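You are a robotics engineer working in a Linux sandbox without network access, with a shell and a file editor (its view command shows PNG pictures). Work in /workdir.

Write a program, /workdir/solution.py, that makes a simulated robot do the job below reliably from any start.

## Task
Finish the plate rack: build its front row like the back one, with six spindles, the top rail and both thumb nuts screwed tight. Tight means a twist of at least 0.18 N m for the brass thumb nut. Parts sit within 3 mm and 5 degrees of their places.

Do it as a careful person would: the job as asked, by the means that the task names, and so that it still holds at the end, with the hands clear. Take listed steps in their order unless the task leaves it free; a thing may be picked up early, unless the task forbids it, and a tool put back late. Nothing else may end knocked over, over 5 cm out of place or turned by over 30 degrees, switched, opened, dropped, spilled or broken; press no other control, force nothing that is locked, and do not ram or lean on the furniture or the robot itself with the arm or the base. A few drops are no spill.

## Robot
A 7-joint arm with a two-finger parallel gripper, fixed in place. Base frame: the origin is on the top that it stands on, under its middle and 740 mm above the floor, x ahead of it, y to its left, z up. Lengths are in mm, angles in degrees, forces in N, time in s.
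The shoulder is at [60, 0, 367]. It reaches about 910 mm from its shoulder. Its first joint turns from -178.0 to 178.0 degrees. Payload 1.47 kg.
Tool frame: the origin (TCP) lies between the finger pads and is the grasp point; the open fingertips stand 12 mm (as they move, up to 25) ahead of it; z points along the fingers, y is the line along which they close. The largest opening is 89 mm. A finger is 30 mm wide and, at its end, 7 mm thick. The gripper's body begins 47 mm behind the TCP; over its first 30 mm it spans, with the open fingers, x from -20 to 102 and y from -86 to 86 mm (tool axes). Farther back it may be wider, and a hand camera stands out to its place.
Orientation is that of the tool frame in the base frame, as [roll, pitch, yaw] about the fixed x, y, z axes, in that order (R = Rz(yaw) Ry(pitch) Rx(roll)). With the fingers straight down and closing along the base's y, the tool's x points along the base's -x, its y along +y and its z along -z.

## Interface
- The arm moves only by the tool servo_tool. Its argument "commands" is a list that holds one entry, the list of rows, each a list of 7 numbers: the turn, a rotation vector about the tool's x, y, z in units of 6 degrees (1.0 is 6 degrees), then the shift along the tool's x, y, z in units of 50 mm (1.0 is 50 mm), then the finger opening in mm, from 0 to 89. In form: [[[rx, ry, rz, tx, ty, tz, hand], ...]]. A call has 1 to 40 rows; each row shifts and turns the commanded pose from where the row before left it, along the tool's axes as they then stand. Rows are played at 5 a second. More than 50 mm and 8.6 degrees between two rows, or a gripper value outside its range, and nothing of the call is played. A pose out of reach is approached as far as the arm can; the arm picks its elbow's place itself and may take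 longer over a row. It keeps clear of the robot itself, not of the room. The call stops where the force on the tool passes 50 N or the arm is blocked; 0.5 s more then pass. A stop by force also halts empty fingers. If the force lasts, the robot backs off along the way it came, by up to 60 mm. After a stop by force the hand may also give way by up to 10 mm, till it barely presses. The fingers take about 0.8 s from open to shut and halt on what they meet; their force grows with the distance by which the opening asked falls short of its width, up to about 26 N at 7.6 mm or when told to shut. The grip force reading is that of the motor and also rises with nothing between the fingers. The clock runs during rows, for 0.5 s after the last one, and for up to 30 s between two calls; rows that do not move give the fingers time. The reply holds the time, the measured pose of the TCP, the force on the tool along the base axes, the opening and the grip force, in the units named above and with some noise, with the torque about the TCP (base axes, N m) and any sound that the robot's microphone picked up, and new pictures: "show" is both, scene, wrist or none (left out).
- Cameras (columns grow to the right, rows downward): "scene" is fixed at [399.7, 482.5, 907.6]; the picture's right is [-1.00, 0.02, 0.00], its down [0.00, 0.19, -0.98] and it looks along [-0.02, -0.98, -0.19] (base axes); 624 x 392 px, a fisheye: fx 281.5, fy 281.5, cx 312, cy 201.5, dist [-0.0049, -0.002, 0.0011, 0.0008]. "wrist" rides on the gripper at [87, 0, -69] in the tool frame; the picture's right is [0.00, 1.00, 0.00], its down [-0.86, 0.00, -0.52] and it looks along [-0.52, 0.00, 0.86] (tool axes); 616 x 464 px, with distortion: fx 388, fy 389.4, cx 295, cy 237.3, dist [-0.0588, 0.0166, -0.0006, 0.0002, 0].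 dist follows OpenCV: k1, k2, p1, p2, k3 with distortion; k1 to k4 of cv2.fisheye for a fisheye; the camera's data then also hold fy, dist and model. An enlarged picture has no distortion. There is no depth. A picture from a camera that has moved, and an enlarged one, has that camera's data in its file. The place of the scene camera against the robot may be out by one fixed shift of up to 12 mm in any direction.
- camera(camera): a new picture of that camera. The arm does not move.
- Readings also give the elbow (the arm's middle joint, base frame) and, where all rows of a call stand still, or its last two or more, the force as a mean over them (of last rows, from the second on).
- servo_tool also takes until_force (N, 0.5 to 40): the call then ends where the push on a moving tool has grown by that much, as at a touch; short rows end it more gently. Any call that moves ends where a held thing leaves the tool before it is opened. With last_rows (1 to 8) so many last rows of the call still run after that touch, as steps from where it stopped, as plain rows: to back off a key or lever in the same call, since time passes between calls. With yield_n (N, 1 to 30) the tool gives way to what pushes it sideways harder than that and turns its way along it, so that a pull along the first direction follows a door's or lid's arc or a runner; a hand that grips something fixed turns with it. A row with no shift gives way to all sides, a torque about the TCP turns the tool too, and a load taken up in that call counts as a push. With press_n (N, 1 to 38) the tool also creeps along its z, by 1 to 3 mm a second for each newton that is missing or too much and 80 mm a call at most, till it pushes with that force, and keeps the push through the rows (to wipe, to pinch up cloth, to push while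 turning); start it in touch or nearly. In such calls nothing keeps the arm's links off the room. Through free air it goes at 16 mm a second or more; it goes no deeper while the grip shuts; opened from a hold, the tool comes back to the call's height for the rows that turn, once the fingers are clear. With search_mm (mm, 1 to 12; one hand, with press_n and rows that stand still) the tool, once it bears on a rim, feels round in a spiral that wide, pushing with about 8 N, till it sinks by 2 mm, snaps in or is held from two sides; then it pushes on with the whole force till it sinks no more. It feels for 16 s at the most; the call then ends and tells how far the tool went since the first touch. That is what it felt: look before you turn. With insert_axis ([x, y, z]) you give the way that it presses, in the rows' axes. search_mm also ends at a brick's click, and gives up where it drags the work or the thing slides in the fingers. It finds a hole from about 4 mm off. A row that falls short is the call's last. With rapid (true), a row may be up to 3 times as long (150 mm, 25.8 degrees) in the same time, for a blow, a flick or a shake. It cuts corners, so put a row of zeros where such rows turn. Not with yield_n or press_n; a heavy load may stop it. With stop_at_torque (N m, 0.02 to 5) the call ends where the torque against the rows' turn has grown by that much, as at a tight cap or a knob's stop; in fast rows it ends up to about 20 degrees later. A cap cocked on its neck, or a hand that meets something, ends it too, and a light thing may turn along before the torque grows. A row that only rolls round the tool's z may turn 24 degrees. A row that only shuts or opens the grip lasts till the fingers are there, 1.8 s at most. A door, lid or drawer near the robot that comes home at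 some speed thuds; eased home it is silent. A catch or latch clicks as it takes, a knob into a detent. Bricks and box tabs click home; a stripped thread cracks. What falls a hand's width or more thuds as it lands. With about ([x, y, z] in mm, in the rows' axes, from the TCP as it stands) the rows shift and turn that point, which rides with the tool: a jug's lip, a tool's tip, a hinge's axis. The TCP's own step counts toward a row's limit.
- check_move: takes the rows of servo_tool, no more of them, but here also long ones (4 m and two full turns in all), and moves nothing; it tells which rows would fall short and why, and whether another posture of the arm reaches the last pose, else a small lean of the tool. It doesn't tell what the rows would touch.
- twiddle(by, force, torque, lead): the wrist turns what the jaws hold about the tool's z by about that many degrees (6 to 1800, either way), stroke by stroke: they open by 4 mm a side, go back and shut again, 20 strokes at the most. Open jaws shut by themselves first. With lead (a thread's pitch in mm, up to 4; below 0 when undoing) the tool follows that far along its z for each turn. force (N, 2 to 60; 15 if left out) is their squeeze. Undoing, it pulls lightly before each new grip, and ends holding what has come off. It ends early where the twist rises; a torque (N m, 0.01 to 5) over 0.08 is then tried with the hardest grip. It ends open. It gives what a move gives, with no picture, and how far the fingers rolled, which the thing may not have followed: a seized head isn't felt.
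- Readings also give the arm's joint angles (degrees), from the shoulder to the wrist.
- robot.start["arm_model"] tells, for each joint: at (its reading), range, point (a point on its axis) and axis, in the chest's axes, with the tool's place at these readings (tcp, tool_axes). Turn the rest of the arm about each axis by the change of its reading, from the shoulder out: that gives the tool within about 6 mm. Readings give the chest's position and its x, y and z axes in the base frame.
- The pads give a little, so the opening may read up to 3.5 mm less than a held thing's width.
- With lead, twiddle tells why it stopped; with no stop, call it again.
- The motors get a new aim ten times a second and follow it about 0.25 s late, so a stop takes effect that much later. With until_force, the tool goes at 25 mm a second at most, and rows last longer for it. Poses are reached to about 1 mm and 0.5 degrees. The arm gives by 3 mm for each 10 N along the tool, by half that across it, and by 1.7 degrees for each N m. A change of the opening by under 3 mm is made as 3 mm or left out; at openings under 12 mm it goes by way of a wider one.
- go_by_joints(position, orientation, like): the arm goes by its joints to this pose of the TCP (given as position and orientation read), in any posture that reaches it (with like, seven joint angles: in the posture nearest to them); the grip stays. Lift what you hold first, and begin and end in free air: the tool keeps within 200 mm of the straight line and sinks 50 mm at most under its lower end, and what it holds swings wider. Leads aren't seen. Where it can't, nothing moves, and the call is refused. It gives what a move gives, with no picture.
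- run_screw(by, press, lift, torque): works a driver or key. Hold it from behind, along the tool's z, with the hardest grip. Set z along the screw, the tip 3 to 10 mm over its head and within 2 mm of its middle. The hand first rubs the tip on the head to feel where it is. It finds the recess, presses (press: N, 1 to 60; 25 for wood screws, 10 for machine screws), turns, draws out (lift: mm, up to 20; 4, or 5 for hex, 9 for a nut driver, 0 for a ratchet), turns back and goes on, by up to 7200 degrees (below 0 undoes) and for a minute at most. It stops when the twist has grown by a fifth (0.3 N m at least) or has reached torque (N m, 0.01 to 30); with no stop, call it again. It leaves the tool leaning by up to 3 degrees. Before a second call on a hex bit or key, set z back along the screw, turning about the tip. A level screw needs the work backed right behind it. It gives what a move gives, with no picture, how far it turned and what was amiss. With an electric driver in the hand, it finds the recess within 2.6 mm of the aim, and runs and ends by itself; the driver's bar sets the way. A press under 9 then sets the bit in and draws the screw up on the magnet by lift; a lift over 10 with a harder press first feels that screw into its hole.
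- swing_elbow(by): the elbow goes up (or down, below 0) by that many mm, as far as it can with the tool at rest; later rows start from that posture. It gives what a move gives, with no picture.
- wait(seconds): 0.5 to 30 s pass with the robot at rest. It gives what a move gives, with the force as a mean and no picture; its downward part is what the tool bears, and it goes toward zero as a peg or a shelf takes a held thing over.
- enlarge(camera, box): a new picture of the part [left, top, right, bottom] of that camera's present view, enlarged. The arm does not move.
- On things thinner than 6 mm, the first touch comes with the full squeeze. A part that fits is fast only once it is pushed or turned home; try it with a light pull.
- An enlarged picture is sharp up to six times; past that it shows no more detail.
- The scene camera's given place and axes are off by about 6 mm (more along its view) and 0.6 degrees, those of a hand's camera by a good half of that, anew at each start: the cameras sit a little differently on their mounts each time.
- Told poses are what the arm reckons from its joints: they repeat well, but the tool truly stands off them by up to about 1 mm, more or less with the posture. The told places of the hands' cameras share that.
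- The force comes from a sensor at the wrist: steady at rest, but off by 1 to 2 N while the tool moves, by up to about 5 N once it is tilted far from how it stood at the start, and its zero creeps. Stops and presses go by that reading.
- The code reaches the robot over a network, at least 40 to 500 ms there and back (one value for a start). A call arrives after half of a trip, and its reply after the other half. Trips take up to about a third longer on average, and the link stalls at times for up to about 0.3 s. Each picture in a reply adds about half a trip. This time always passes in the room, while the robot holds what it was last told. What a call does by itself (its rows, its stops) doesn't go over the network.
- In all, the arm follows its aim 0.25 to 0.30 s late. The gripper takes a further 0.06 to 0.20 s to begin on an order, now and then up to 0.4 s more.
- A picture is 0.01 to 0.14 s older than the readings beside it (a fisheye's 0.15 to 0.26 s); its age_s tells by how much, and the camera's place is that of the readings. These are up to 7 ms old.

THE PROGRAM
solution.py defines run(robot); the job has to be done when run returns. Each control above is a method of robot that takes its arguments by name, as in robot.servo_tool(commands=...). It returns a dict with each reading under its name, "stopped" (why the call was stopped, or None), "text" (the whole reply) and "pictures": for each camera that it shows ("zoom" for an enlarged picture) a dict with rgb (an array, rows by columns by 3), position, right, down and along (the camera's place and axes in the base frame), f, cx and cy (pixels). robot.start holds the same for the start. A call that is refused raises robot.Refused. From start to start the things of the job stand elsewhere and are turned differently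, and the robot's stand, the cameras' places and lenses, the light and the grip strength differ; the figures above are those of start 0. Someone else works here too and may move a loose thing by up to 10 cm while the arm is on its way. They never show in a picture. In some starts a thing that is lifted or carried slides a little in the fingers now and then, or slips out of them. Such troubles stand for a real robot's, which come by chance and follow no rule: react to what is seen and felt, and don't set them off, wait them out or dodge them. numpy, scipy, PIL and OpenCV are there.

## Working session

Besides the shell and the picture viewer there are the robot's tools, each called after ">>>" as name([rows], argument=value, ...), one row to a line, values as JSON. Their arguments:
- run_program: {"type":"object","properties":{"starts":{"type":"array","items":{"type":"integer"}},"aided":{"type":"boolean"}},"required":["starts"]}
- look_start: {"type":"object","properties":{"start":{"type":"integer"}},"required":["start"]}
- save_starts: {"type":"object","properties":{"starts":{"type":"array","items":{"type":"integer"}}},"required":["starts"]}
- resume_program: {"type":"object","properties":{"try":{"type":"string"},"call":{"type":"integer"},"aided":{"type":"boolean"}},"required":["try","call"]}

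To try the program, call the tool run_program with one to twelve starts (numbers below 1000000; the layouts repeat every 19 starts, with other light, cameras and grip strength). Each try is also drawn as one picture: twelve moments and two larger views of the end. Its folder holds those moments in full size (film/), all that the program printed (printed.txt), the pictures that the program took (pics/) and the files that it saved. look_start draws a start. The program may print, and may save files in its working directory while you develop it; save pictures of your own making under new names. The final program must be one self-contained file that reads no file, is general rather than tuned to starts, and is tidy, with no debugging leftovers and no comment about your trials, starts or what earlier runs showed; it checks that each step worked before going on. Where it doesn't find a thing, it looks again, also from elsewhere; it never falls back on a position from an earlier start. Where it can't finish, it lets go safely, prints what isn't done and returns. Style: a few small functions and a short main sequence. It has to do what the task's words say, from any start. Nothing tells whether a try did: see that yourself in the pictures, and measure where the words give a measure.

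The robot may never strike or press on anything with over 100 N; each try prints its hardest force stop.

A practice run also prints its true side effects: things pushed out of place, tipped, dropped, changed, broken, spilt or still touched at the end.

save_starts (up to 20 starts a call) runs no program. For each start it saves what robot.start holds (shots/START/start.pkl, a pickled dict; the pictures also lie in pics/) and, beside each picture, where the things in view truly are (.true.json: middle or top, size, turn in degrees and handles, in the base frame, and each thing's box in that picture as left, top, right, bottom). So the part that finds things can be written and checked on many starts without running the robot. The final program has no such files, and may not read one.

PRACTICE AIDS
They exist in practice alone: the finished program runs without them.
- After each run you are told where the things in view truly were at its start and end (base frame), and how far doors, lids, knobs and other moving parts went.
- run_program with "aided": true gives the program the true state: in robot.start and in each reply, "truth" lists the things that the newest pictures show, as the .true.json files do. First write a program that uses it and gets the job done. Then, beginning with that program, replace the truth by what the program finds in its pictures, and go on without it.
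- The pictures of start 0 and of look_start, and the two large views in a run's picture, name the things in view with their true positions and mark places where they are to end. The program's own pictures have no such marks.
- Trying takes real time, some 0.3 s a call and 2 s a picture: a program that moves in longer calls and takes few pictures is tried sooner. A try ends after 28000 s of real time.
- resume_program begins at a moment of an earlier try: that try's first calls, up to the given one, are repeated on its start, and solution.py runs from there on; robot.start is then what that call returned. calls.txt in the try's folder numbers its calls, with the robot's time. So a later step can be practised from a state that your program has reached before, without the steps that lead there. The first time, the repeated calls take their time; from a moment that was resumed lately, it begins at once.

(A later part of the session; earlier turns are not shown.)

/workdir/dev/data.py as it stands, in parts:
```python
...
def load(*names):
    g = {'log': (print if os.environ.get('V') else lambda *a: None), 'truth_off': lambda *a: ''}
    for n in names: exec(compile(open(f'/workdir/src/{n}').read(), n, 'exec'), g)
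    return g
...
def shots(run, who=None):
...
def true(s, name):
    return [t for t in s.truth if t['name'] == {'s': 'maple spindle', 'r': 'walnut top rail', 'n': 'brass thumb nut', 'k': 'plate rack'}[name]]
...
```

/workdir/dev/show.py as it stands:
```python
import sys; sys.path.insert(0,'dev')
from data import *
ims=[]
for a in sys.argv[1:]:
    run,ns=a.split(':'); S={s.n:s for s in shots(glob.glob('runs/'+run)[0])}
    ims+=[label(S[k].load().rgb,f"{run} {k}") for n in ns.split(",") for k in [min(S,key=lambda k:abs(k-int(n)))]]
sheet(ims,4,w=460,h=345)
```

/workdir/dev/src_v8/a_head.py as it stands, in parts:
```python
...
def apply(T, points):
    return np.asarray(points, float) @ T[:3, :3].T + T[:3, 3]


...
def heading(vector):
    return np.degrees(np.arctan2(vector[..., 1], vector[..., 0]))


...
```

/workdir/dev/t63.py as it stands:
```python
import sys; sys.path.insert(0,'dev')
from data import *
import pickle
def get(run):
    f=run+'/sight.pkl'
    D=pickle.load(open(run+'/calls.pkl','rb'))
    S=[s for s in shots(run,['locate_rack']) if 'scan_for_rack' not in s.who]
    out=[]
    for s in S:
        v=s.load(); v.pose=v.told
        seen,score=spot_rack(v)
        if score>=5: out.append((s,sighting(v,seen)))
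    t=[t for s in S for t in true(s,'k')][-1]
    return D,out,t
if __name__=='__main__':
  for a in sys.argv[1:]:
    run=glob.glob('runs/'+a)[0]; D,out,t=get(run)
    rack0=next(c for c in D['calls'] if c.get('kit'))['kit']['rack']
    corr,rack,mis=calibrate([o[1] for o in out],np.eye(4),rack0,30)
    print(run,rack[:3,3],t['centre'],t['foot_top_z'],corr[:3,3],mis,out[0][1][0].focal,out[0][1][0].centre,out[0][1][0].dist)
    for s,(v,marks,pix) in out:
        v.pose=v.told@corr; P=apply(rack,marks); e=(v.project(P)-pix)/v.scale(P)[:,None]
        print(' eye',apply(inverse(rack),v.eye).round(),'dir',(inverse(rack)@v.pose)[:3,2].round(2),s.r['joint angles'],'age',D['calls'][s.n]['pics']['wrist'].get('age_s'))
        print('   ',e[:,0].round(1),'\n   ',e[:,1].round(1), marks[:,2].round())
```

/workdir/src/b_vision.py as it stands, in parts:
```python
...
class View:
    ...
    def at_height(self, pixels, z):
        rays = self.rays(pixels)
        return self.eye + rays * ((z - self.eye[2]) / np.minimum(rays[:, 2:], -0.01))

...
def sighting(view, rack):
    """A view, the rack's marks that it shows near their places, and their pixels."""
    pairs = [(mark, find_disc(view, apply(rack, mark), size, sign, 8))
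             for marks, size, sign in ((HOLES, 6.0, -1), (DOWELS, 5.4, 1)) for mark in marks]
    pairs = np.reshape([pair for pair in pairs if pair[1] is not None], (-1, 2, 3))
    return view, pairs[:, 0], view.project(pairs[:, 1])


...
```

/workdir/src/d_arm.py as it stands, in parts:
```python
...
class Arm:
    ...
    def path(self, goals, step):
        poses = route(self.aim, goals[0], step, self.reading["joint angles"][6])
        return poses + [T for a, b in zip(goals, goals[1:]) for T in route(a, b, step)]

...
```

>>> run_program(starts=[171,172,173,174,175,176,177,178,179,180,181,182], aided=true)

```text
start 171: the program ran to its end; ended at 920 s after 437 calls; force stops 0; side effects: none; picture: runs/053_start171/film.png
truly, at the start (base frame, mm): plate rack middle [574.0, 78.0, 231.0], turned 90.0 degrees; maple spindle middle [648.0, -163.0, 220.0], turned 90.0 degrees; maple spindle middle [578.0, -162.0, 220.0], turned 90.0 degrees; maple spindle middle [508.0, -162.0, 220.0], turned 90.0 degrees; maple spindle middle [650.0, 317.0, 220.0], turned 90.0 degrees; maple spindle middle [580.0, 318.0, 220.0], turned 90.0 degrees; maple spindle middle [510.0, 318.0, 220.0], turned 90.0 degrees; walnut top rail middle [729.0, 77.0, 153.0], turned 90.0 degrees; brass thumb nut middle [723.0, -163.0, 142.0], turned 90.0 degrees; brass thumb nut middle [725.0, 317.0, 142.0], turned 90.0 degrees; cup hinge middle [380.0, -283.0, 142.0], turned 92.0 degrees; cup hinge middle [328.0, -287.0, 142.0], turned 93.0 degrees; cup hinge middle [430.0, -285.0, 142.0], turned 85.0 degrees; cup hinge middle [381.0, -362.0, 142.0], turned 91.0 degrees; cup hinge middle [330.0, -360.0, 142.0], turned 85.0 degrees; cup hinge middle [433.0,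 -358.0, 142.0], turned 88.0 degrees
truly, at the end (base frame, mm): plate rack middle [574.0, 78.0, 231.0], turned 90.0 degrees; maple spindle middle [634.0, 14.0, 224.0], turned 134.0 degrees; maple spindle middle [634.0, 56.0, 224.0], turned 134.0 degrees; maple spindle middle [633.0, -28.0, 224.0], turned 75.0 degrees; maple spindle middle [634.0, 140.0, 224.0], turned 89.0 degrees; maple spindle middle [634.0, 98.0, 224.0], turned 90.0 degrees; maple spindle middle [635.0, 182.0, 224.0], turned 90.0 degrees; walnut top rail middle [634.0, 77.0, 303.0], turned 90.0 degrees; brass thumb nut middle [633.0, -70.0, 320.0], turned 83.0 degrees; brass thumb nut middle [635.0, 224.0, 320.0], turned 70.0 degrees; plate rack kit board middle [609.0, 77.0, 139.0], turned 90.0 degrees
The front row is built and both thumb nuts are tight.
end 437 920.0

start 172: the program ran to its end; ended at 897 s after 455 calls; force stops 0; side effects: none; picture: runs/053_start172/film.png
truly, at the start (base frame, mm): plate rack middle [562.0, 87.0, 231.0], turned 91.0 degrees; maple spindle middle [639.0, -152.0, 220.0], turned 91.0 degrees; maple spindle middle [569.0, -152.0, 220.0], turned 91.0 degrees; maple spindle middle [499.0, -153.0, 220.0], turned 91.0 degrees; maple spindle middle [635.0, 328.0, 220.0], turned 91.0 degrees; maple spindle middle [565.0, 327.0, 220.0], turned 91.0 degrees; maple spindle middle [495.0, 327.0, 220.0], turned 91.0 degrees; walnut top rail middle [717.0, 89.0, 153.0], turned 91.0 degrees; brass thumb nut middle [714.0, -151.0, 142.0], turned 91.0 degrees; brass thumb nut middle [710.0, 329.0, 142.0], turned 91.0 degrees; plate rack kit board middle [597.0, 88.0, 139.0], turned 91.0 degrees
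truly, at the end (base frame, mm): plate rack middle [562.0, 88.0, 231.0], turned 90.0 degrees; maple spindle middle [622.0, 25.0, 224.0], turned 75.0 degrees; maple spindle middle [622.0, 67.0, 224.0], turned 134.0 degrees; maple spindle middle [623.0, -17.0, 224.0], turned 76.0 degrees; maple spindle middle [622.0, 151.0, 224.0], turned 90.0 degrees; maple spindle middle [622.0, 109.0, 224.0], turned 30.0 degrees; maple spindle middle [621.0, 193.0, 224.0], turned 89.0 degrees; walnut top rail middle [622.0, 88.0, 303.0], turned 90.0 degrees; brass thumb nut middle [623.0, -59.0, 320.0], turned 85.0 degrees; brass thumb nut middle [621.0, 235.0, 320.0], turned 72.0 degrees; plate rack kit board middle [597.0, 88.0, 139.0], turned 91.0 degrees
The front row is built and both thumb nuts are tight.
end 455 897.0

start 173: the program ran to its end; ended at 974 s after 507 calls; force stops 0; side effects: none; picture: runs/053_start173/film.png
truly, at the start (base frame, mm): plate rack middle [358.0, 155.0, 111.0], turned -92.0 degrees; maple spindle middle [292.0, 398.0, 100.0], turned -92.0 degrees; maple spindle middle [362.0, 395.0, 100.0], turned -92.0 degrees; maple spindle middle [432.0, 393.0, 100.0], turned -92.0 degrees; maple spindle middle [275.0, -82.0, 100.0], turned -92.0 degrees; maple spindle middle [344.0, -84.0, 100.0], turned -92.0 degrees; maple spindle middle [414.0, -87.0, 100.0], turned -92.0 degrees; walnut top rail middle [203.0, 161.0, 33.0], turned -92.0 degrees; brass thumb nut middle [217.0, 401.0, 22.0], turned -92.0 degrees; brass thumb nut middle [200.0, -79.0, 22.0], turned -92.0 degrees; cup hinge middle [520.0, 535.0, 22.0], turned -94.0 degrees; cup hinge middle [570.0, 533.0, 22.0], turned -88.0 degrees; plate rack kit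 board middle [323.0, 157.0, 19.0], turned -92.0 degrees; cup hinge middle [517.0, 608.0, 22.0], turned -92.0 degrees
truly, at the end (base frame, mm): plate rack middle [357.0, 154.0, 111.0], turned -92.0 degrees; maple spindle middle [299.0, 219.0, 104.0], turned -104.0 degrees; maple spindle middle [298.0, 177.0, 104.0], turned -105.0 degrees; maple spindle middle [301.0, 261.0, 104.0], turned -93.0 degrees; maple spindle middle [295.0, 93.0, 104.0], turned -47.0 degrees; maple spindle middle [296.0, 135.0, 104.0], turned -47.0 degrees; maple spindle middle [293.0, 51.0, 104.0], turned -32.0 degrees; walnut top rail middle [297.0, 157.0, 183.0], turned -92.0 degrees; brass thumb nut middle [302.0, 303.0, 200.0], turned -125.0 degrees; brass thumb nut middle [292.0, 10.0, 200.0], turned -62.0 degrees; plate rack kit board middle [323.0, 157.0, 19.0], turned -92.0 degrees
The front row is built and both thumb nuts are tight.
end 507 973.8

start 174: the program ran to its end; ended at 1053 s after 457 calls; force stops 0; side effects: none; picture: runs/053_start174/film.png
truly, at the start (base frame, mm): plate rack middle [350.0, 427.0, 111.0], turned -93.0 degrees; maple spindle middle [289.0, 670.0, 100.0], turned -93.0 degrees; maple spindle middle [359.0, 667.0, 100.0], turned -93.0 degrees; maple spindle middle [428.0, 663.0, 100.0], turned -93.0 degrees; maple spindle middle [262.0, 191.0, 100.0], turned -93.0 degrees; maple spindle middle [332.0, 187.0, 100.0], turned -93.0 degrees; maple spindle middle [402.0, 183.0, 100.0], turned -93.0 degrees; walnut top rail middle [196.0, 435.0, 33.0], turned -93.0 degrees; brass thumb nut middle [214.0, 674.0, 22.0], turned -93.0 degrees; brass thumb nut middle [188.0, 195.0, 22.0], turned -93.0 degrees; plate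 rack kit board middle [316.0, 429.0, 19.0], turned -93.0 degrees
truly, at the end (base frame, mm): plate rack middle [350.0, 426.0, 111.0], turned -93.0 degrees; maple spindle middle [294.0, 493.0, 104.0], turned -123.0 degrees; maple spindle middle [292.0, 451.0, 104.0], turned -124.0 degrees; maple spindle middle [296.0, 535.0, 104.0], turned -123.0 degrees; maple spindle middle [287.0, 367.0, 104.0], turned -93.0 degrees; maple spindle middle [289.0, 409.0, 104.0], turned -93.0 degrees; maple spindle middle [285.0, 325.0, 104.0], turned -79.0 degrees; walnut top rail middle [291.0, 430.0, 183.0], turned -93.0 degrees; brass thumb nut middle [299.0, 576.0, 200.0], turned -111.0 degrees; brass thumb nut middle [282.0, 283.0, 200.0], turned -81.0 degrees; plate rack kit board middle [316.0, 429.0, 19.0], turned -93.0 degrees
The front row is built and both thumb nuts are tight.
end 457 1052.4

start 175: the program ran to its end; ended at 1005 s after 443 calls; force stops 0; side effects: none; picture: runs/053_start175/film.png
truly, at the start (base frame, mm): plate rack middle [583.0, 180.0, 231.0], turned 91.0 degrees; maple spindle middle [661.0, -59.0, 220.0], turned 91.0 degrees; maple spindle middle [591.0, -60.0, 220.0], turned 91.0 degrees; maple spindle middle [521.0, -61.0, 220.0], turned 91.0 degrees; maple spindle middle [655.0, 421.0, 220.0], turned 91.0 degrees; maple spindle middle [585.0, 420.0, 220.0], turned 91.0 degrees; maple spindle middle [515.0, 419.0, 220.0], turned 91.0 degrees; walnut top rail middle [738.0, 182.0, 153.0], turned 91.0 degrees; brass thumb nut middle [736.0, -58.0, 142.0], turned 91.0 degrees; brass thumb nut middle [730.0, 422.0, 142.0], turned 91.0 degrees
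truly, at the end (base frame, mm): plate rack middle [583.0, 179.0, 231.0], turned 91.0 degrees; maple spindle middle [643.0, 117.0, 224.0], turned 121.0 degrees; maple spindle middle [643.0, 159.0, 224.0], turned 127.0 degrees; maple spindle middle [643.0, 75.0, 224.0], turned 76.0 degrees; maple spindle middle [642.0, 243.0, 224.0], turned 90.0 degrees; maple spindle middle [642.0, 201.0, 224.0], turned 75.0 degrees; maple spindle middle [641.0, 285.0, 224.0], turned 75.0 degrees; walnut top rail middle [642.0, 180.0, 303.0], turned 91.0 degrees; brass thumb nut middle [644.0, 33.0, 320.0], turned 87.0 degrees; brass thumb nut middle [641.0, 327.0, 320.0], turned 86.0 degrees; plate rack kit board middle [618.0, 180.0, 139.0], turned 91.0 degrees
The front row is built and both thumb nuts are tight.
end 443 1004.5

start 176: the program ran to its end; ended at 2455 s after 1527 calls; force stops 0; side effects: none; picture: runs/053_start176/film.png
truly, at the start (base frame, mm): plate rack middle [401.0, -331.0, 111.0], turned 180.0 degrees; maple spindle middle [641.0, -257.0, 100.0], turned 180.0 degrees; maple spindle middle [641.0, -327.0, 100.0], turned 180.0 degrees; maple spindle middle [641.0, -397.0, 100.0], turned 180.0 degrees; maple spindle middle [161.0, -255.0, 100.0], turned 180.0 degrees; maple spindle middle [161.0, -325.0, 100.0], turned 180.0 degrees; maple spindle middle [161.0, -395.0, 100.0], turned 180.0 degrees; walnut top rail middle [401.0, -176.0, 33.0], turned 180.0 degrees; brass thumb nut middle [641.0, -182.0, 22.0], turned 180.0 degrees; brass thumb nut middle [161.0, -180.0, 22.0], turned 180.0 degrees; plate rack kit board middle [401.0, -296.0, 19.0], turned 180.0 degrees
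truly, at the end (base frame, mm): plate rack middle [401.0, -330.0, 111.0], turned 180.0 degrees; maple spindle middle [464.0, -270.0, 104.0], turned 166.0 degrees; maple spindle middle [422.0, -270.0, 104.0], turned 166.0 degrees; maple spindle middle [506.0, -270.0, 104.0], turned 167.0 degrees; maple spindle middle [338.0, -270.0, 104.0], turned -164.0 degrees; maple spindle middle [380.0, -270.0, 104.0], turned -150.0 degrees; maple spindle middle [296.0, -270.0, 104.0], turned -150.0 degrees; walnut top rail middle [400.0, -270.0, 183.0], turned 180.0 degrees; brass thumb nut middle [548.0, -270.0, 200.0], turned -178.0 degrees; plate rack kit board middle [401.0, -296.0, 19.0], turned 180.0 degrees
Trouble: the fingers are empty.
Trouble: the fingers are empty.
Trouble: the thumb nut was not found.
Trouble: the thumb nut was not found.
Trouble: the thumb nut was not found.
Trouble: the thumb nut was not found.
Trouble: the thumb nut was not found.
Stopped, because 6 attempts failed. Not done: putting on the second nut, tightening the second nut.
end 1527 2455.3

start 177: the program ran to its end; ended at 194 s after 146 calls; force stops 0; side effects: none; picture: runs/053_start177/film.png
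truly, at the start (base frame, mm): plate rack middle [350.0, 406.0, 111.0], turned -90.0 degrees; maple spindle middle [277.0, 646.0, 100.0], turned -90.0 degrees; maple spindle middle [347.0, 646.0, 100.0], turned -90.0 degrees; maple spindle middle [417.0, 646.0, 100.0], turned -90.0 degrees; maple spindle middle [274.0, 166.0, 100.0], turned -90.0 degrees; maple spindle middle [344.0, 166.0, 100.0], turned -90.0 degrees; maple spindle middle [414.0, 166.0, 100.0], turned -90.0 degrees; walnut top rail middle [195.0, 407.0, 33.0], turned -90.0 degrees; brass thumb nut middle [199.0, 167.0, 22.0], turned -90.0 degrees; plate rack kit board middle [315.0, 406.0, 19.0], turned -90.0 degrees
truly, at the end (base frame, mm): plate rack middle [350.0, 406.0, 111.0], turned -90.0 degrees; maple spindle middle [277.0, 646.0, 100.0], turned -90.0 degrees; maple spindle middle [347.0, 646.0, 100.0], turned -90.0 degrees; maple spindle middle [417.0, 646.0, 100.0], turned -90.0 degrees; maple spindle middle [274.0, 166.0, 100.0], turned -90.0 degrees; maple spindle middle [344.0, 166.0, 100.0], turned -90.0 degrees; maple spindle middle [414.0, 166.0, 100.0], turned -90.0 degrees; walnut top rail middle [195.0, 407.0, 33.0], turned -90.0 degrees; brass thumb nut middle [202.0, 647.0, 22.0], turned -90.0 degrees; brass thumb nut middle [199.0, 167.0, 22.0], turned -90.0 degrees; plate rack kit board middle [315.0, 406.0, 19.0], turned -90.0 degrees
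Trouble: the spindles' holders were not found.
Trouble: the spindles' holders were not found.
Trouble: the spindles' holders were not found.
Trouble: the spindles' holders were not found.
Trouble: the spindles' holders were not found.
Trouble: the spindles' holders were not found.
Stopped, because 6 attempts failed. Not done: finding the parts, spindle 3, spindle 2, spindle 1, spindle 4, spindle 5, spindle 6, checking the spindles, the top rail, putting on the first nut, tightening the first nut, putting on the second nut, tightening the second nut.
end 146 193.5

start 178: the program ran to its end; ended at 877 s after 453 calls; force stops 0; side effects: none; picture: runs/053_start178/film.png
truly, at the start (base frame, mm): plate rack middle [360.0, 366.0, 111.0], turned -87.0 degrees; maple spindle middle [273.0, 601.0, 100.0], turned -87.0 degrees; maple spindle middle [342.0, 605.0, 100.0], turned -87.0 degrees; maple spindle middle [412.0, 609.0, 100.0], turned -87.0 degrees; maple spindle middle [297.0, 122.0, 100.0], turned -87.0 degrees; maple spindle middle [367.0, 126.0, 100.0], turned -87.0 degrees; maple spindle middle [437.0, 129.0, 100.0], turned -87.0 degrees; walnut top rail middle [205.0, 358.0, 33.0], turned -87.0 degrees; brass thumb nut middle [198.0, 598.0, 22.0], turned -87.0 degrees; brass thumb nut middle [222.0, 118.0, 22.0], turned -87.0 degrees
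truly, at the end (base frame, mm): plate rack middle [359.0, 365.0, 111.0], turned -87.0 degrees; maple spindle middle [295.0, 425.0, 104.0], turned -117.0 degrees; maple spindle middle [298.0, 383.0, 104.0], turned -102.0 degrees; maple spindle middle [293.0, 467.0, 104.0], turned -101.0 degrees; maple spindle middle [302.0, 299.0, 104.0], turned -73.0 degrees; maple spindle middle [300.0, 341.0, 104.0], turned -57.0 degrees; maple spindle middle [304.0, 257.0, 104.0], turned -57.0 degrees; walnut top rail middle [299.0, 363.0, 183.0], turned -87.0 degrees; brass thumb nut middle [291.0, 509.0, 200.0], turned -107.0 degrees; brass thumb nut middle [307.0, 215.0, 200.0], turned -76.0 degrees; plate rack kit board middle [325.0, 364.0, 19.0], turned -87.0 degrees
The front row is built and both thumb nuts are tight.
end 453 876.6

start 179: the program ran to its end; ended at 1211 s after 611 calls; force stops 0; side effects: none; picture: runs/053_start179/film.png
truly, at the start (base frame, mm): plate rack middle [350.0, 112.0, 111.0], turned -89.0 degrees; maple spindle middle [272.0, 351.0, 100.0], turned -89.0 degrees; maple spindle middle [342.0, 352.0, 100.0], turned -89.0 degrees; maple spindle middle [412.0, 353.0, 100.0], turned -89.0 degrees; maple spindle middle [279.0, -129.0, 100.0], turned -89.0 degrees; maple spindle middle [349.0, -128.0, 100.0], turned -89.0 degrees; maple spindle middle [419.0, -127.0, 100.0], turned -89.0 degrees; walnut top rail middle [195.0, 109.0, 33.0], turned -89.0 degrees; brass thumb nut middle [182.0, 330.0, 22.0], turned -5.0 degrees; brass thumb nut middle [204.0, -131.0, 22.0], turned -89.0 degrees; cup hinge middle [520.0, 485.0, 22.0], turned -94.0 degrees
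truly, at the end (base frame, mm): plate rack middle [349.0, 111.0, 111.0], turned -89.0 degrees; maple spindle middle [289.0, 172.0, 104.0], turned -116.0 degrees; maple spindle middle [289.0, 130.0, 104.0], turned -105.0 degrees; maple spindle middle [288.0, 214.0, 104.0], turned -89.0 degrees; maple spindle middle [291.0, 47.0, 104.0], turned -29.0 degrees; maple spindle middle [290.0, 88.0, 104.0], turned -29.0 degrees; maple spindle middle [291.0, 5.0, 104.0], turned -30.0 degrees; walnut top rail middle [290.0, 109.0, 183.0], turned -89.0 degrees; brass thumb nut middle [287.0, 257.0, 200.0], turned -52.0 degrees; brass thumb nut middle [292.0, -37.0, 200.0], turned 177.0 degrees; plate rack kit board middle [315.0, 111.0, 19.0], turned -89.0 degrees
Trouble: the fingers are empty.
Trouble: the hand did not get down to the thumb nut.
Trouble: the fingers are empty.
The front row is built and both thumb nuts are tight.
end 611 1211.0

start 180: the program ran to its end; ended at 872 s after 451 calls; force stops 0; side effects: none; picture: runs/053_start180/film.png
truly, at the start (base frame, mm): plate rack middle [430.0, -377.0, 111.0], turned -177.0 degrees; maple spindle middle [666.0, -291.0, 100.0], turned -177.0 degrees; maple spindle middle [670.0, -361.0, 100.0], turned -177.0 degrees; maple spindle middle [673.0, -431.0, 100.0], turned -177.0 degrees; maple spindle middle [187.0, -313.0, 100.0], turned -177.0 degrees; maple spindle middle [190.0, -383.0, 100.0], turned -177.0 degrees; maple spindle middle [193.0, -452.0, 100.0], turned -177.0 degrees; walnut top rail middle [423.0, -222.0, 33.0], turned -177.0 degrees; brass thumb nut middle [660.0, -202.0, 22.0], turned 35.0 degrees; brass thumb nut middle [183.0, -238.0, 22.0], turned -177.0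 degrees
truly, at the end (base frame, mm): plate rack middle [429.0, -376.0, 111.0], turned -177.0 degrees; maple spindle middle [490.0, -313.0, 104.0], turned 168.0 degrees; maple spindle middle [448.0, -315.0, 104.0], turned 152.0 degrees; maple spindle middle [532.0, -312.0, 104.0], turned 93.0 degrees; maple spindle middle [364.0, -319.0, 104.0], turned -163.0 degrees; maple spindle middle [406.0, -317.0, 104.0], turned -147.0 degrees; maple spindle middle [322.0, -321.0, 104.0], turned -147.0 degrees; walnut top rail middle [427.0, -316.0, 183.0], turned -177.0 degrees; brass thumb nut middle [573.0, -310.0, 200.0], turned 19.0 degrees; brass thumb nut middle [280.0, -323.0, 200.0], turned -150.0 degrees; plate rack kit board middle [428.0, -342.0, 19.0], turned -177.0 degrees
The front row is built and both thumb nuts are tight.
end 451 872.3

start 181: the program ran to its end; ended at 871 s after 471 calls; force stops 0; side effects: none; picture: runs/053_start181/film.png
truly, at the start (base frame, mm): plate rack middle [338.0, 427.0, 111.0], turned -87.0 degrees; maple spindle middle [252.0, 664.0, 100.0], turned -87.0 degrees; maple spindle middle [321.0, 667.0, 100.0], turned -87.0 degrees; maple spindle middle [391.0, 670.0, 100.0], turned -87.0 degrees; maple spindle middle [275.0, 184.0, 100.0], turned -87.0 degrees; maple spindle middle [344.0, 187.0, 100.0], turned -87.0 degrees; maple spindle middle [414.0, 191.0, 100.0], turned -87.0 degrees; walnut top rail middle [183.0, 420.0, 33.0], turned -87.0 degrees; brass thumb nut middle [186.0, 665.0, 22.0], turned -60.0 degrees; brass thumb nut middle [200.0, 180.0, 22.0], turned -87.0 degrees; plate rack kit board middle [303.0, 426.0, 19.0], turned -87.0 degrees
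truly, at the end (base frame, mm): plate rack middle [338.0, 427.0, 111.0], turned -87.0 degrees; maple spindle middle [275.0, 487.0, 104.0], turned -118.0 degrees; maple spindle middle [277.0, 445.0, 104.0], turned -117.0 degrees; maple spindle middle [273.0, 529.0, 104.0], turned -117.0 degrees; maple spindle middle [281.0, 361.0, 104.0], turned -88.0 degrees; maple spindle middle [279.0, 403.0, 104.0], turned -74.0 degrees; maple spindle middle [283.0, 319.0, 104.0], turned -73.0 degrees; walnut top rail middle [278.0, 425.0, 183.0], turned -87.0 degrees; brass thumb nut middle [271.0, 571.0, 200.0], turned -74.0 degrees; brass thumb nut middle [285.0, 277.0, 200.0], turned -72.0 degrees; plate rack kit board middle [303.0, 426.0, 19.0], turned -87.0 degrees
The front row is built and both thumb nuts are tight.
end 471 870.4

start 182: the program ran to its end; ended at 836 s after 453 calls; force stops 0; side effects: none; picture: runs/053_start182/film.png
truly, at the start (base frame, mm): plate rack middle [427.0, -369.0, 111.0], turned 178.0 degrees; maple spindle middle [664.0, -275.0, 100.0], turned -178.0 degrees; maple spindle middle [667.0, -345.0, 100.0], turned -178.0 degrees; maple spindle middle [669.0, -415.0, 100.0], turned -178.0 degrees; maple spindle middle [184.0, -291.0, 100.0], turned -178.0 degrees; maple spindle middle [187.0, -361.0, 100.0], turned -178.0 degrees; maple spindle middle [189.0, -431.0, 100.0], turned -178.0 degrees; walnut top rail middle [422.0, -203.0, 33.0], turned -178.0 degrees; brass thumb nut middle [182.0, -216.0, 22.0], turned -178.0 degrees; plate rack kit board middle [426.0, -323.0, 19.0], turned -178.0 degrees
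truly, at the end (base frame, mm): plate rack middle [426.0, -368.0, 111.0], turned 178.0 degrees; maple spindle middle [533.0, -312.0, 104.0], turned 164.0 degrees; maple spindle middle [491.0, -310.0, 104.0], turned 163.0 degrees; maple spindle middle [449.0, -309.0, 104.0], turned 148.0 degrees; maple spindle middle [365.0, -306.0, 104.0], turned -152.0 degrees; maple spindle middle [407.0, -308.0, 104.0], turned -152.0 degrees; maple spindle middle [323.0, -305.0, 104.0], turned -151.0 degrees; walnut top rail middle [429.0, -309.0, 183.0], turned 178.0 degrees; brass thumb nut middle [575.0, -313.0, 200.0], turned 161.0 degrees; brass thumb nut middle [281.0, -303.0, 200.0], turned -154.0 degrees; plate rack kit board middle [426.0, -323.0, 19.0], turned -178.0 degrees
The front row is built and both thumb nuts are tight.
end 453 836.0
```

```bash
cd /workdir; export OMP_NUM_THREADS=1; head -16 runs/053_start177/log.txt | cut -c1-220; echo; grep -nE "TROUBLE|!.*left|option thumb|held thumb|lowered thumb|socket|fallen|regrasp" runs/053_start176/log.txt | tail -n +12 | head -24 | cut -c1-250; grep -h "level Holder" runs/04[56]*/log.txt runs/053*/log.txt | python -c "
import sys,re
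v=[eval(l.split('Holder ')[1]) for l in sys.stdin]
print(sorted((x[2] if len(x)>2 else (0,0) for x in v))[:24]); print(sorted((x[2][::-1] if len(x)>2 else (0,0) for x in v))[:24]); print(sorted(x[3] for x in v if len(x)>3)[-8:])"; rm -f pics/m.png; python dev/show.py '053_start177:16,18,20,22,24,26,28,30'
```

```text
[15 27s] calib [10, 10, 10, 11, 12] 0.25 [-1.6 -3.5 -2.5] [-0.1 -0.   0.5]
[24 41s] level Holder [(0.61, 0.65), (0.56, 0.61), (0.6, 0.59)]
[24 41s] level Nut [(0.66, 0.71)]
[30 51s] level Holder [(0.46, 0.64), (0.42, 0.6), (0.44, 0.59), (0.43, 0.59), (0.33, 0.58)]
[30 51s] level Nut [(0.53, 0.66)]
[30 51s] level Rail [(0.52, 0.18), (0.17, 0.16), (0.15, 0.16), (0.35, 0.12), (0.3, 0.12)]
[30 51s] stock 3 [('spi', -238.0, 61.0, 0.0), ('spi', -238.0, -8.0, 0.0), ('spi', -239.0, -78.0, 0.0), ('thu', -238.0, -155.0, -0.0), ('thu', 241.0, -147.0, -0.0), ('top', 1.0, -152.0, 10.0)]
[30 51s] TROUBLE the spindles' holders were not found [127. -62. 338.] [('rail', [3.0, -154.0, 19.0], 1, 0), ('nut', [-237.0, -152.0, 8.0], 1, 0), ('nut', [242.0, -145.0, 8.0], 1, 0)]
[37 58s] recheck marks 12
[37 58s] recheck 12 0.28 [-0.7  0.4  0. ] [ 0.  0. -0.]
[46 68s] level Holder [(0.58, 0.65), (0.49, 0.63), (0.56, 0.59)]
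[46 68s] level Nut [(0.59, 0.71)]
[52 78s] level Holder [(0.55, 0.64), (0.55, 0.62), (0.55, 0.61), (0.37, 0.59), (0.31, 0.58)]
[52 78s] level Nut [(0.54, 0.66)]
[52 78s] level Rail [(0.51, 0.18), (0.19, 0.16), (0.13, 0.16), (0.37, 0.12), (0.29, 0.12)]
[52 78s] stock 5 [('spi', -238.0, 61.0, 0.0), ('spi', -238.0, -9.0, 0.0), ('thu', -237.0, -155.0, -0.0), ('spi', 241.0, 69.0, -0.0), ('spi', 242.0, -71.0, -0.0), ('spi', 242.0, -1.0, -0.0), ('thu', 242.0, -148.0, -0.0), 

79:[396 519s] option thumb nut 0 1.9 margin 4 r 615.0 lean -24.0 roll -0.0 at [0. 0. 8.] span 607.0 [20. 68. 40.]
81:[405 536s] held thumb nut 0.83 [ 0.1 -0.  -0. ] [ 0.   0.5 -0. ] true-seen [-0.3  0.9  0.4] tilt 1
82:[406 536s] socket 0.59 [-1.4 -0.3 -0. ]
83:[412 547s] lowered thumb nut True -1.0 [-0.1, -0.1, 0.2]
90:[442 744s] option thumb nut 0 0.34 margin 4 r 216.0 lean -24.0 roll -0.0 at [ 0. -0.  8.] span 251.0 [16. 30.  4.]
92:[455 767s]   ! servo_tool ['play', 'move', 'put_on_top'] stopped in row 7: the held thing left the tool; the commanded pose is now the measured one {'heard': 'thud'} [165.3, -254.2, 247.9] 0.0 
93:[455 767s] TROUBLE the fingers are empty [236. -77. 233.] [('rail', [1.0, -60.0, 168.0], 0, 0), ('nut', [-147.0, -60.0, 185.0], 2, 0), ('nut', [292.0, -273.0, -4.0], -32, 164)]
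99:[492 816s] fallen thumb nut 0.01 0.01 tilt 60.6 true-seen [341.3 254.1 150.9] tilt 0
103:[546 904s] fallen thumb nut 0.01 0.01 tilt 92.7 true-seen [-26.3 281.7 152.1] tilt 0
104:[561 930s] fallen thumb nut 0.23 0.15 tilt 57.9 true-seen [-18.6  19.7 -29.4] tilt 180
111:[650 1071s] TROUBLE the thumb nut was not found [ 71. 166. 323.] [('rail', [1.0, -60.0, 168.0], 0, 0), ('nut', [-147.0, -60.0, 185.0], 2, 0), ('nut', [294.0, -279.0, -7.0], -3, 180)]
117:[687 1122s] fallen thumb nut 0.01 0.01 tilt 52.4 true-seen [342.2 253.7 152.3] tilt 0
119:[713 1165s] fallen thumb nut 0.26 0.1 tilt 69.9 true-seen [151.9 151.8 189.9] tilt 0
122:[755 1232s] fallen thumb nut 0.01 0.01 tilt 74.3 true-seen [-25.5 281.5 149.8] tilt 0
123:[770 1258s] fallen thumb nut 0.26 0.17 tilt 59.0 true-seen [-31.8  33.3 -48. ] tilt 180
130:[876 1425s] fallen thumb nut 0.23 0.12 tilt 105.8 true-seen [ 7.5 19.3 -9.1] tilt 0
131:[876 1425s] TROUBLE the thumb nut was not found [-110.   18.  426.] [('rail', [1.0, -60.0, 168.0], 0, 0), ('nut', [-147.0, -60.0, 185.0], 2, 0), ('nut', [293.0, -279.0, -7.0], -3, 180)]
137:[913 1478s] fallen thumb nut 0.01 0.01 tilt 30.5 true-seen [341.5 254.  156.4] tilt 0
139:[941 1524s] fallen thumb nut 0.27 0.1 tilt 70.4 true-seen [151.9 152.7 186.3] tilt 0
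142:[983 1592s] fallen thumb nut 0.01 0.01 tilt 109.0 true-seen [-25.9 280.9 150.1] tilt 0
143:[998 1617s] fallen thumb nut 0.22 0.14 tilt 58.1 true-seen [-21.5  22.2 -33.5] tilt 180
150:[1101 1782s] fallen thumb nut 0.22 0.13 tilt 107.0 true-seen [ 7.3 19.6 -8.8] tilt 0
151:[1101 1782s] TROUBLE the thumb nut was not found [-109.   19.  426.] [('rail', [1.0, -60.0, 168.0], 0, 0), ('nut', [-147.0, -60.0, 185.0], 2, 0), ('nut', [293.0, -279.0, -7.0], -3, 180)]
157:[1138 1835s] fallen thumb nut 0.01 0.01 tilt 129.8 true-seen [340.4 252.3 157.1] tilt 0
[(0.19, 0.58), (0.2, 0.62), (0.21, 0.61), (0.22, 0.66), (0.23, 0.59), (0.24, 0.62), (0.3, 0.58), (0.3, 0.62), (0.35, 0.6), (0.44, 0.59), (0.47, 0.6), (0.48, 0.61), (0.5, 0.58), (0.51, 0.61), (0.52, 0.62), (0.55, 0.61), (0.56, 0.57), (0.56, 0.59), (0.6, 0.59), (0.6, 0.59), (0.6, 0.6), (0.61, 0.59), (0.61, 0.61), (0.63, 0.6)]
[(0.57, 0.56), (0.58, 0.19), (0.58, 0.3), (0.58, 0.5), (0.58, 0.87), (0.59, 0.23), (0.59, 0.44), (0.59, 0.56), (0.59, 0.6), (0.59, 0.6), (0.59, 0.61), (0.59, 0.84), (0.59, 0.85), (0.6, 0.35), (0.6, 0.47), (0.6, 0.6), (0.6, 0.63), (0.6, 0.86), (0.6, 0.86), (0.6, 0.86), (0.6, 0.87), (0.6, 0.87), (0.6, 0.88), (0.61, 0.21)]
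[(0.88, 0.57), (0.88, 0.58), (0.88, 0.62), (0.88, 0.64), (0.89, 0.57), (0.89, 0.59), (0.9, 0.65), (0.92, 0.65)]
```

View /workdir/pics/m.png

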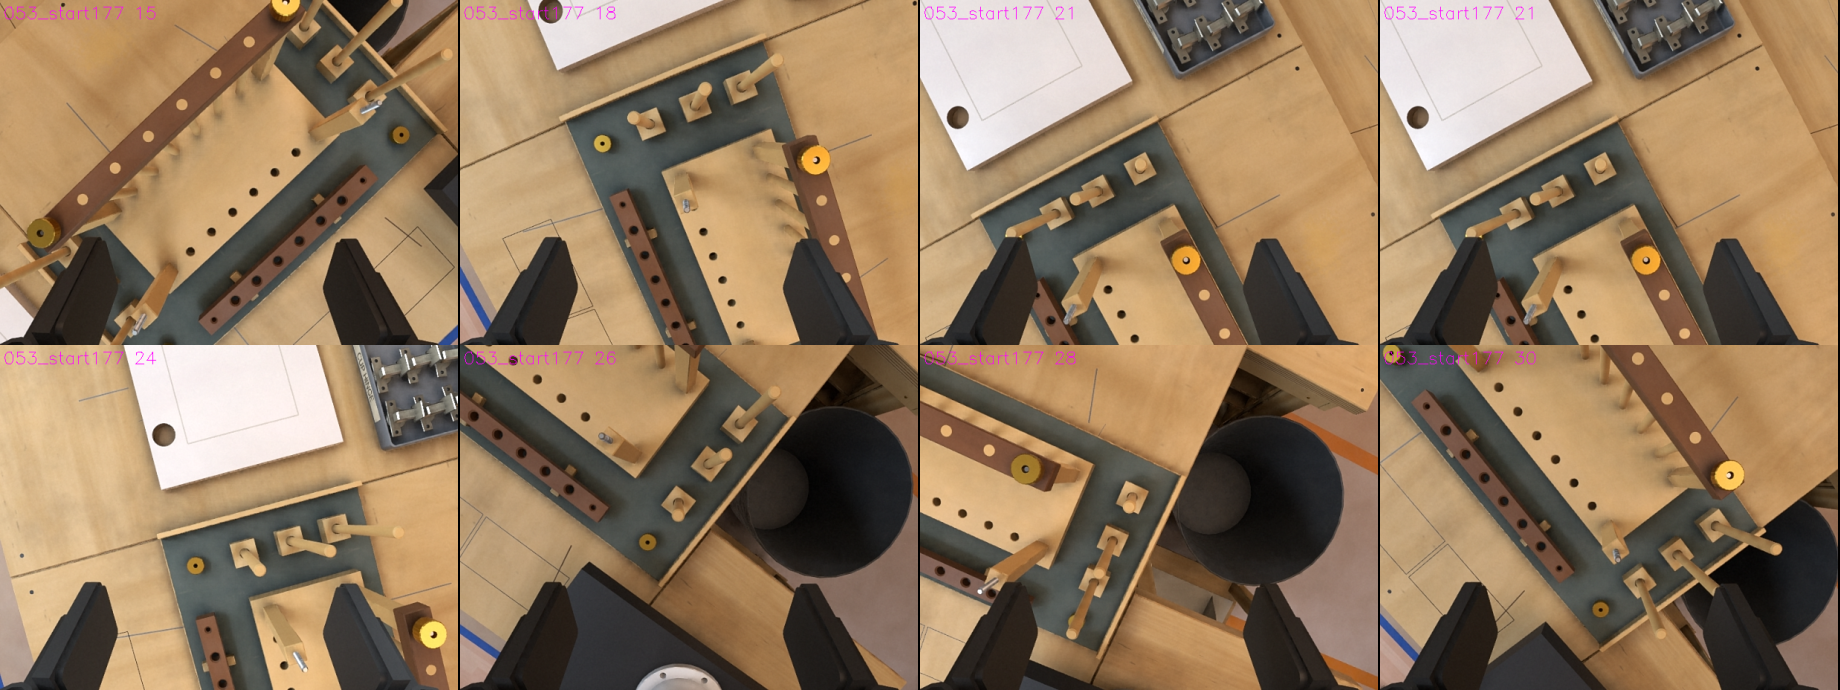

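```bash
cd /workdir; export OMP_NUM_THREADS=1; grep -H "calib" runs/04[56]*/log.txt runs/053*/log.txt | sed 's/runs.//; s/.log.txt//' | cut -c1-110; cat dev/t64.py | head -40
```

```text
045_start140:[15 27s] calib [8, 8, 11, 11, 8] 0.15 [ 1.4  3.  -4. ] [ 0.1 -0.2  0. ]
045_start141:[20 47s] calib [12, 12, 12, 10, 11] 0.12 [ 1.   2.8 -1. ] [ 0.1  0.6 -0.6]
045_start142:[18 28s] calib [12, 10, 11, 10, 11] 0.12 [-0.4 -1.5 -1.1] [-0.1 -0.3 -0.3]
045_start143:[13 25s] calib [10, 10, 11, 11, 11] 0.09 [-1.4 -1.8  1.6] [-0.1 -0.  -0.1]
045_start144:[18 29s] calib [11, 11, 11, 11, 11] 0.11 [ 4.8 -2.3  1.2] [-0.2 -0.1  0.2]
045_start145:[18 38s] calib [11, 12, 11, 12, 12] 0.12 [-5.1 -1.1  3. ] [-0.1 -0.3  0. ]
045_start146:[19 32s] calib [10, 10, 11, 11, 10] 0.14 [ 1.  -0.7 -2. ] [-0.2  0.3  0.2]
045_start147:[15 32s] calib [11, 10, 11, 11, 11] 0.12 [-4.4 -4.2  0.1] [ 0.   0.2 -0.6]
045_start148:[14 32s] calib [10, 12, 11, 12, 12] 0.18 [-0.7 -1.6  0.6] [-0.1  0.1 -0.2]
045_start149:[16 37s] calib [11, 11, 11, 11, 11] 0.06 [-1.2  1.3  2.3] [-0.2 -0.1  0.4]
045_start150:[13 26s] calib [11, 11, 11, 11, 11] 0.26 [-1.4 -0.1  0.4] [-0.2  0.3 -0.5]
045_start151:[16 27s] calib [12, 12, 12, 9, 11] 0.19 [-2.  -4.3 -0.3] [-0.3 -0.1 -0.6]
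046_start147:[15 30s] calib [11, 11, 11, 11, 10] 0.11 [-4.1 -4.2  0.2] [ 0.   0.1 -0.3]
046_start151:[16 26s] calib [12, 12, 12, 10, 10] 0.11 [-1.2 -4.  -3.5] [-0.3 -0.2  0.1]
046_start152:[14 27s] calib [8, 12, 10, 12, 11] 0.11 [ 5.5 -0.8 -1.3] [-0.2 -0.1 -0.1]
046_start153:[18 29s] calib [10, 12, 10, 12, 12] 0.15 [-1.9  1.6  2.3] [0.5 0.1 0.2]
046_start154:[16 28s] calib [12, 12, 12, 10, 10] 0.14 [ 4.2 -2.  -5.1] [-0.6 -0.4  0.6]
046_start155:[15 25s] calib [11, 11, 10, 12, 12] 0.08 [ 2.7 -0.4 -0.1] [ 0.3 -0.  -0. ]
046_start156:[18 28s] calib [10, 10, 11, 12, 12] 0.09 [ 1.4  2.7 -2.9] [-0.4 -0.2  0.4]
046_start157:[16 27s] calib [11, 11, 11, 11, 11] 0.15 [ 0.5  2.5 -1.1] [ 0.1 -0.1 -0.2]
046_start158:[14 24s] calib [10, 10, 10, 11, 11] 0.08 [-2.4 -0.9 -3.2] [-0.1  0.1  0.1]
046_start159:[16 34s] calib [11, 11, 11, 11, 11] 0.1 [-0.3 -1.2  4.7] [-0.2  0.1 -0.1]
046_start160:[19 32s] calib [12, 12, 12, 10, 8] 0.09 [ 2.4 -2.6 -7.2] [-0.2  0.2 -0.1]
046_start170:[17 32s] calib [12, 12, 12, 10, 10] 0.11 [ 2.2 -2.2 -9.2] [-0.2 -0.3  0. ]
053_start171:[18 35s] calib [10, 12, 10, 12, 12] 0.11 [-1.7  0.1  5.3] [-0.3 -0.3 -0.6]
053_start172:[18 31s] calib [10, 12, 10, 12, 12] 0.18 [ 1.  -1.1  0.9] [-0.2  0.1  0. ]
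053_start173:[16 27s] calib [12, 12, 12, 10, 10] 0.17 [ 0.4 -5.1 -2.1] [-0.3 -0.1 -0. ]
053_start174:[15 32s] calib [11, 11, 10, 12, 12] 0.12 [-1.2  0.1 -3.3] [-0.2 -0.1 -0.1]
053_start175:[13 26s] calib [10, 11, 11, 12, 12] 0.11 [-1.2  2.6  2.6] [0.2 0.  0.2]
053_start176:[18 32s] calib [11, 11, 11, 11, 11] 0.13 [ 0.1 -4.4  5.8] [-0.4 -0.2 -0.6]
053_start177:[15 27s] calib [10, 10, 10, 11, 12] 0.25 [-1.6 -3.5 -2.5] [-0.1 -0.   0.5]
053_start178:[16 27s] calib [12, 10, 11, 11, 11] 0.16 [3.8 1.9 7.4] [-0.2  0.  -0.4]
053_start179:[18 32s] calib [12, 12, 12, 11, 12] 0.08 [0.5 2.  1.1] [0.1 0.  0.3]
053_start180:[17 27s] calib [12, 11, 11, 10, 11] 0.13 [-3.  -1.7 -3.1] [-0.2 -0.1  0.2]
053_start181:[14 25s] calib [11, 10, 10, 11, 12] 0.1 [ 0.3 -2.   5.3] [-0.2  0.1  0.2]
053_start182:[18 27s] calib [11, 10, 11, 11, 11] 0.1 [ 2.3 -2.6 -0.9] [-0.1  0.  -0. ]
import sys; sys.path.insert(0,'dev')
from t63 import *
for run in sorted(sum([glob.glob('runs/'+a) for a in sys.argv[1:]],[])):
    D,out,t=get(run); T=np.array([*t['centre'][:2],t['foot_top_z'][0]])
    rack0=next(c for c in D['calls'] if c.get('kit'))['kit']['rack']
    S=[s for s in shots(run,['locate_rack']) if 'scan_for_rack' not in s.who]
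    sg=[o[1] for o in out]
    corr,rack,mis=calibrate(sg,np.eye(4),rack0,30)
    e1=(rack[:3,3]-T).round(1); z1=corr[2,3]
    views=[s.load() for s in S]
    for v in views: v.pose=v.told@corr
    sg2=[sighting(v,rack) for v in views]
    corr2,rack2,mis2=calibrate(sg2,np.eye(4),rack,30)
    dirs=np.array([v.pose[:3,2] for v in views])
    print(run[5:],int(run.split('start')[1])%19,e1,round(mis,2),'->',(rack2[:3,3]-T).round(1),round(mis2,2),[len(s[1]) for s in sg],[len(s[1]) for s in sg2],'slants',np.degrees(np.arccos(-dirs[:,2])).round())
```

```bash
cd /workdir; export OMP_NUM_THREADS=1; cat > dev/t73.py <<'E'
"""calibration residuals per view"""
import sys; sys.path.insert(0,'dev')
from data import *
for run in sorted(sum([glob.glob('runs/'+a) for a in sys.argv[1:]],[])):
    D=pickle.load(open(run+'/calls.pkl','rb')); rack=next(c for c in D['calls'] if c.get('kit'))['kit']['rack']
    S=[s for s in shots(run,['locate_rack']) if 'scan_for_rack' not in s.who]
    t=true(S[-1],'k')[0]; T=np.array([*t['centre'][:2],t['foot_top_z'][0]])
    print(run,'rack-true',(rack[:3,3]-T).round(1),round(heading(rack[:3,0])-t['yaw'],1))
    for s in S+shots(run,['survey'])[:6]:
        v=s.load(); _,marks,px=sighting(v,rack); P=apply(rack,marks)
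        e=np.array([v.at_height(p[None],q[2])[0]-q for p,q in zip(px,P)]).reshape(-1,3)[:,:2]
        h=marks[:,2]<50
        print('  ',s.n,s.who[1],'holes',h.sum(),e[h].mean(0).round(2) if h.any() else '','dowels',(~h).sum(),e[~h].mean(0).round(2) if (~h).any() else '',np.round(s.r['joint angles']),D['calls'][s.n]['pics']['wrist'].get('age_s'))
E
python dev/t73.py '053_start177' '046_start158' '045_start150'
```

```text
runs/045_start150 rack-true [ 0.8 -0.7  0.1] 0.6
   5 look_from holes 6 [-0.1  -0.36] dowels 5 [-0.61 -0.13] [  48.   25.  -16.   83.   34.   90. -125.] 0.048
   7 look_from holes 6 [0.24 0.19] dowels 5 [0.6  0.31] [ 65.  13. -15.  98.  16.  70. -96.] 0.048
   9 look_from holes 6 [ 0.13 -0.1 ] dowels 5 [-0.15  0.14] [ 65.  -3. -14. 125.  -2.  36.   1.] 0.023
   11 look_from holes 6 [ 0.4  -0.44] dowels 5 [-0.54 -0.41] [ 68.  13. -20.  98.  -7.  69.  90.] 0.045
   13 look_from holes 6 [0.18 0.36] dowels 5 [0.2  0.24] [ 81.  25. -18.  85. -21.  85. 117.] 0.041
   15 look_from holes 5 [1.78 0.41] dowels 2 [1.95 0.52] [ 65.  16.  -1. 101.   0.  40.  -0.] 0.052
   17 look_from holes 3 [ 2.31 -0.53] dowels 1 [ 2.15 -0.46] [59. 27. -2. 90.  2. 32. -2.] 0.05
   19 look_from holes 2 [2.63 0.94] dowels 1 [3.13 0.43] [68. 27.  3. 90. -2. 33.  2.] 0.053
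   21 look_from holes 5 [-1.79 -1.46] dowels 0  [ 41. -56.  -9. 162. -11.  50.   8.] 0.046
   23 look_from holes 3 [-2.78 -2.18] dowels 2 [-3.53 -1.07] [ 32. -39. -13. 158. -16.  30.  11.] 0.027
   25 look_from holes 6 [-1.27 -0.15] dowels 3 [-1.87  0.7 ] [ 50. -39.  -8. 159. -10.  29.   7.] 0.041
runs/046_start158 rack-true [0.4 0.3 0.8] -0.3
   5 look_from holes 6 [0.12 0.16] dowels 4 [0.   0.04] [  43.   15.   -5.   97.   29.   85. -124.] 0.035
   7 look_from holes 6 [-0.1  0.1] dowels 4 [ 0.08 -0.2 ] [ 56.   3.   1. 111.  12.  66. -94.] 0.038
   9 look_from holes 6 [-0.07  0.05] dowels 4 [-0.11 -0.03] [ 46. -12.   9. 134.   3.  35.  -2.] 0.025
   11 look_from holes 6 [ 0.03 -0.07] dowels 5 [-0.06 -0.11] [ 36.   4.  20. 110. -13.  67.  96.] 0.036
   14 look_from holes 6 [0.04 0.11] dowels 5 [ 0.08 -0.07] [ 55.  15.  21.  97. -32.  86. 127.] 0.033
   17 look_from holes 5 [-0.35 -0.34] dowels 1 [-0.21 -0.3 ] [ 39.  12.  31. 108. -10.  39.   7.] 0.035
   20 look_from holes 3 [-0.12 -0.23] dowels 2 [-0.   -0.46] [ 40.  23.  25.  98. -18.  31.  12.] 0.022
   23 look_from holes 1 [-0.23 -0.38] dowels 0  [ 49.  24.  29.  97. -21.  32.  14.] 0.036
   25 look_from holes 4 [ 0.17 -1.45] dowels 0  [ 27. -76.   8. 168.  11.  65.  -9.] 0.037
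   27 look_from holes 4 [ 0.73 -1.25] dowels 2 [ 0.31 -0.96] [ 17. -57.   7. 167.  10.  39.  -7.] 0.051
   29 look_from holes 6 [ 0.26 -0.59] dowels 2 [ 0.08 -0.28] [ 39. -58.  12. 167.  17.  40. -12.] 0.021
runs/053_start177 rack-true [-0.9  0.2 -0.2] -1.3
   5 look_from holes 6 [0.03 0.32] dowels 4 [0.88 0.39] [  37.   14.    2.   98.   27.   84. -124.] 0.045
   7 look_from holes 6 [-0.42 -0.05] dowels 4 [-0.18 -0.17] [ 48.   3.   8. 111.  12.  66. -94.] 0.018
   9 look_from holes 6 [-0.22 -0.13] dowels 4 [ 0.06 -0.26] [ 39. -13.  16. 135.   6.  35.  -4.] 0.04
   12 look_from holes 6 [-0.18  0.33] dowels 5 [0.73 0.84] [ 28.   4.  28. 111. -14.  67.  96.] 0.036
   15 look_from holes 6 [ 0.02 -0.26] dowels 6 [ 0.03 -0.35] [ 44.  17.  33.  98. -36.  87. 130.] 0.023
   18 look_from holes 5 [-2.79 -0.95] dowels 0  [ 26.  14.  45. 108. -16.  40.  11.] 0.019
   21 look_from holes 3 [-3.37  1.46] dowels 2 [-2.9   1.43] [ 44.  22.  19.  98. -13.  30.   8.] 0.019
   24 look_from holes 1 [-5.28 -1.3 ] dowels 0  [ 54.  23.  23.  98. -17.  31.  11.] 0.043
   26 look_from holes 4 [ 3.95 -2.23] dowels 0  [ 31. -74.   6. 168.   8.  63.  -6.] 0.022
   28 look_from holes 4 [5.35 0.57] dowels 2 [5.49 0.61] [ 19. -40.   4. 155.   4.  42.  -3.] 0.026
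   30 look_from holes 6 [ 2.21 -0.97] dowels 3 [ 2.44 -0.85] [ 39. -41.  12. 155.  12.  43.  -9.] 0.043
```

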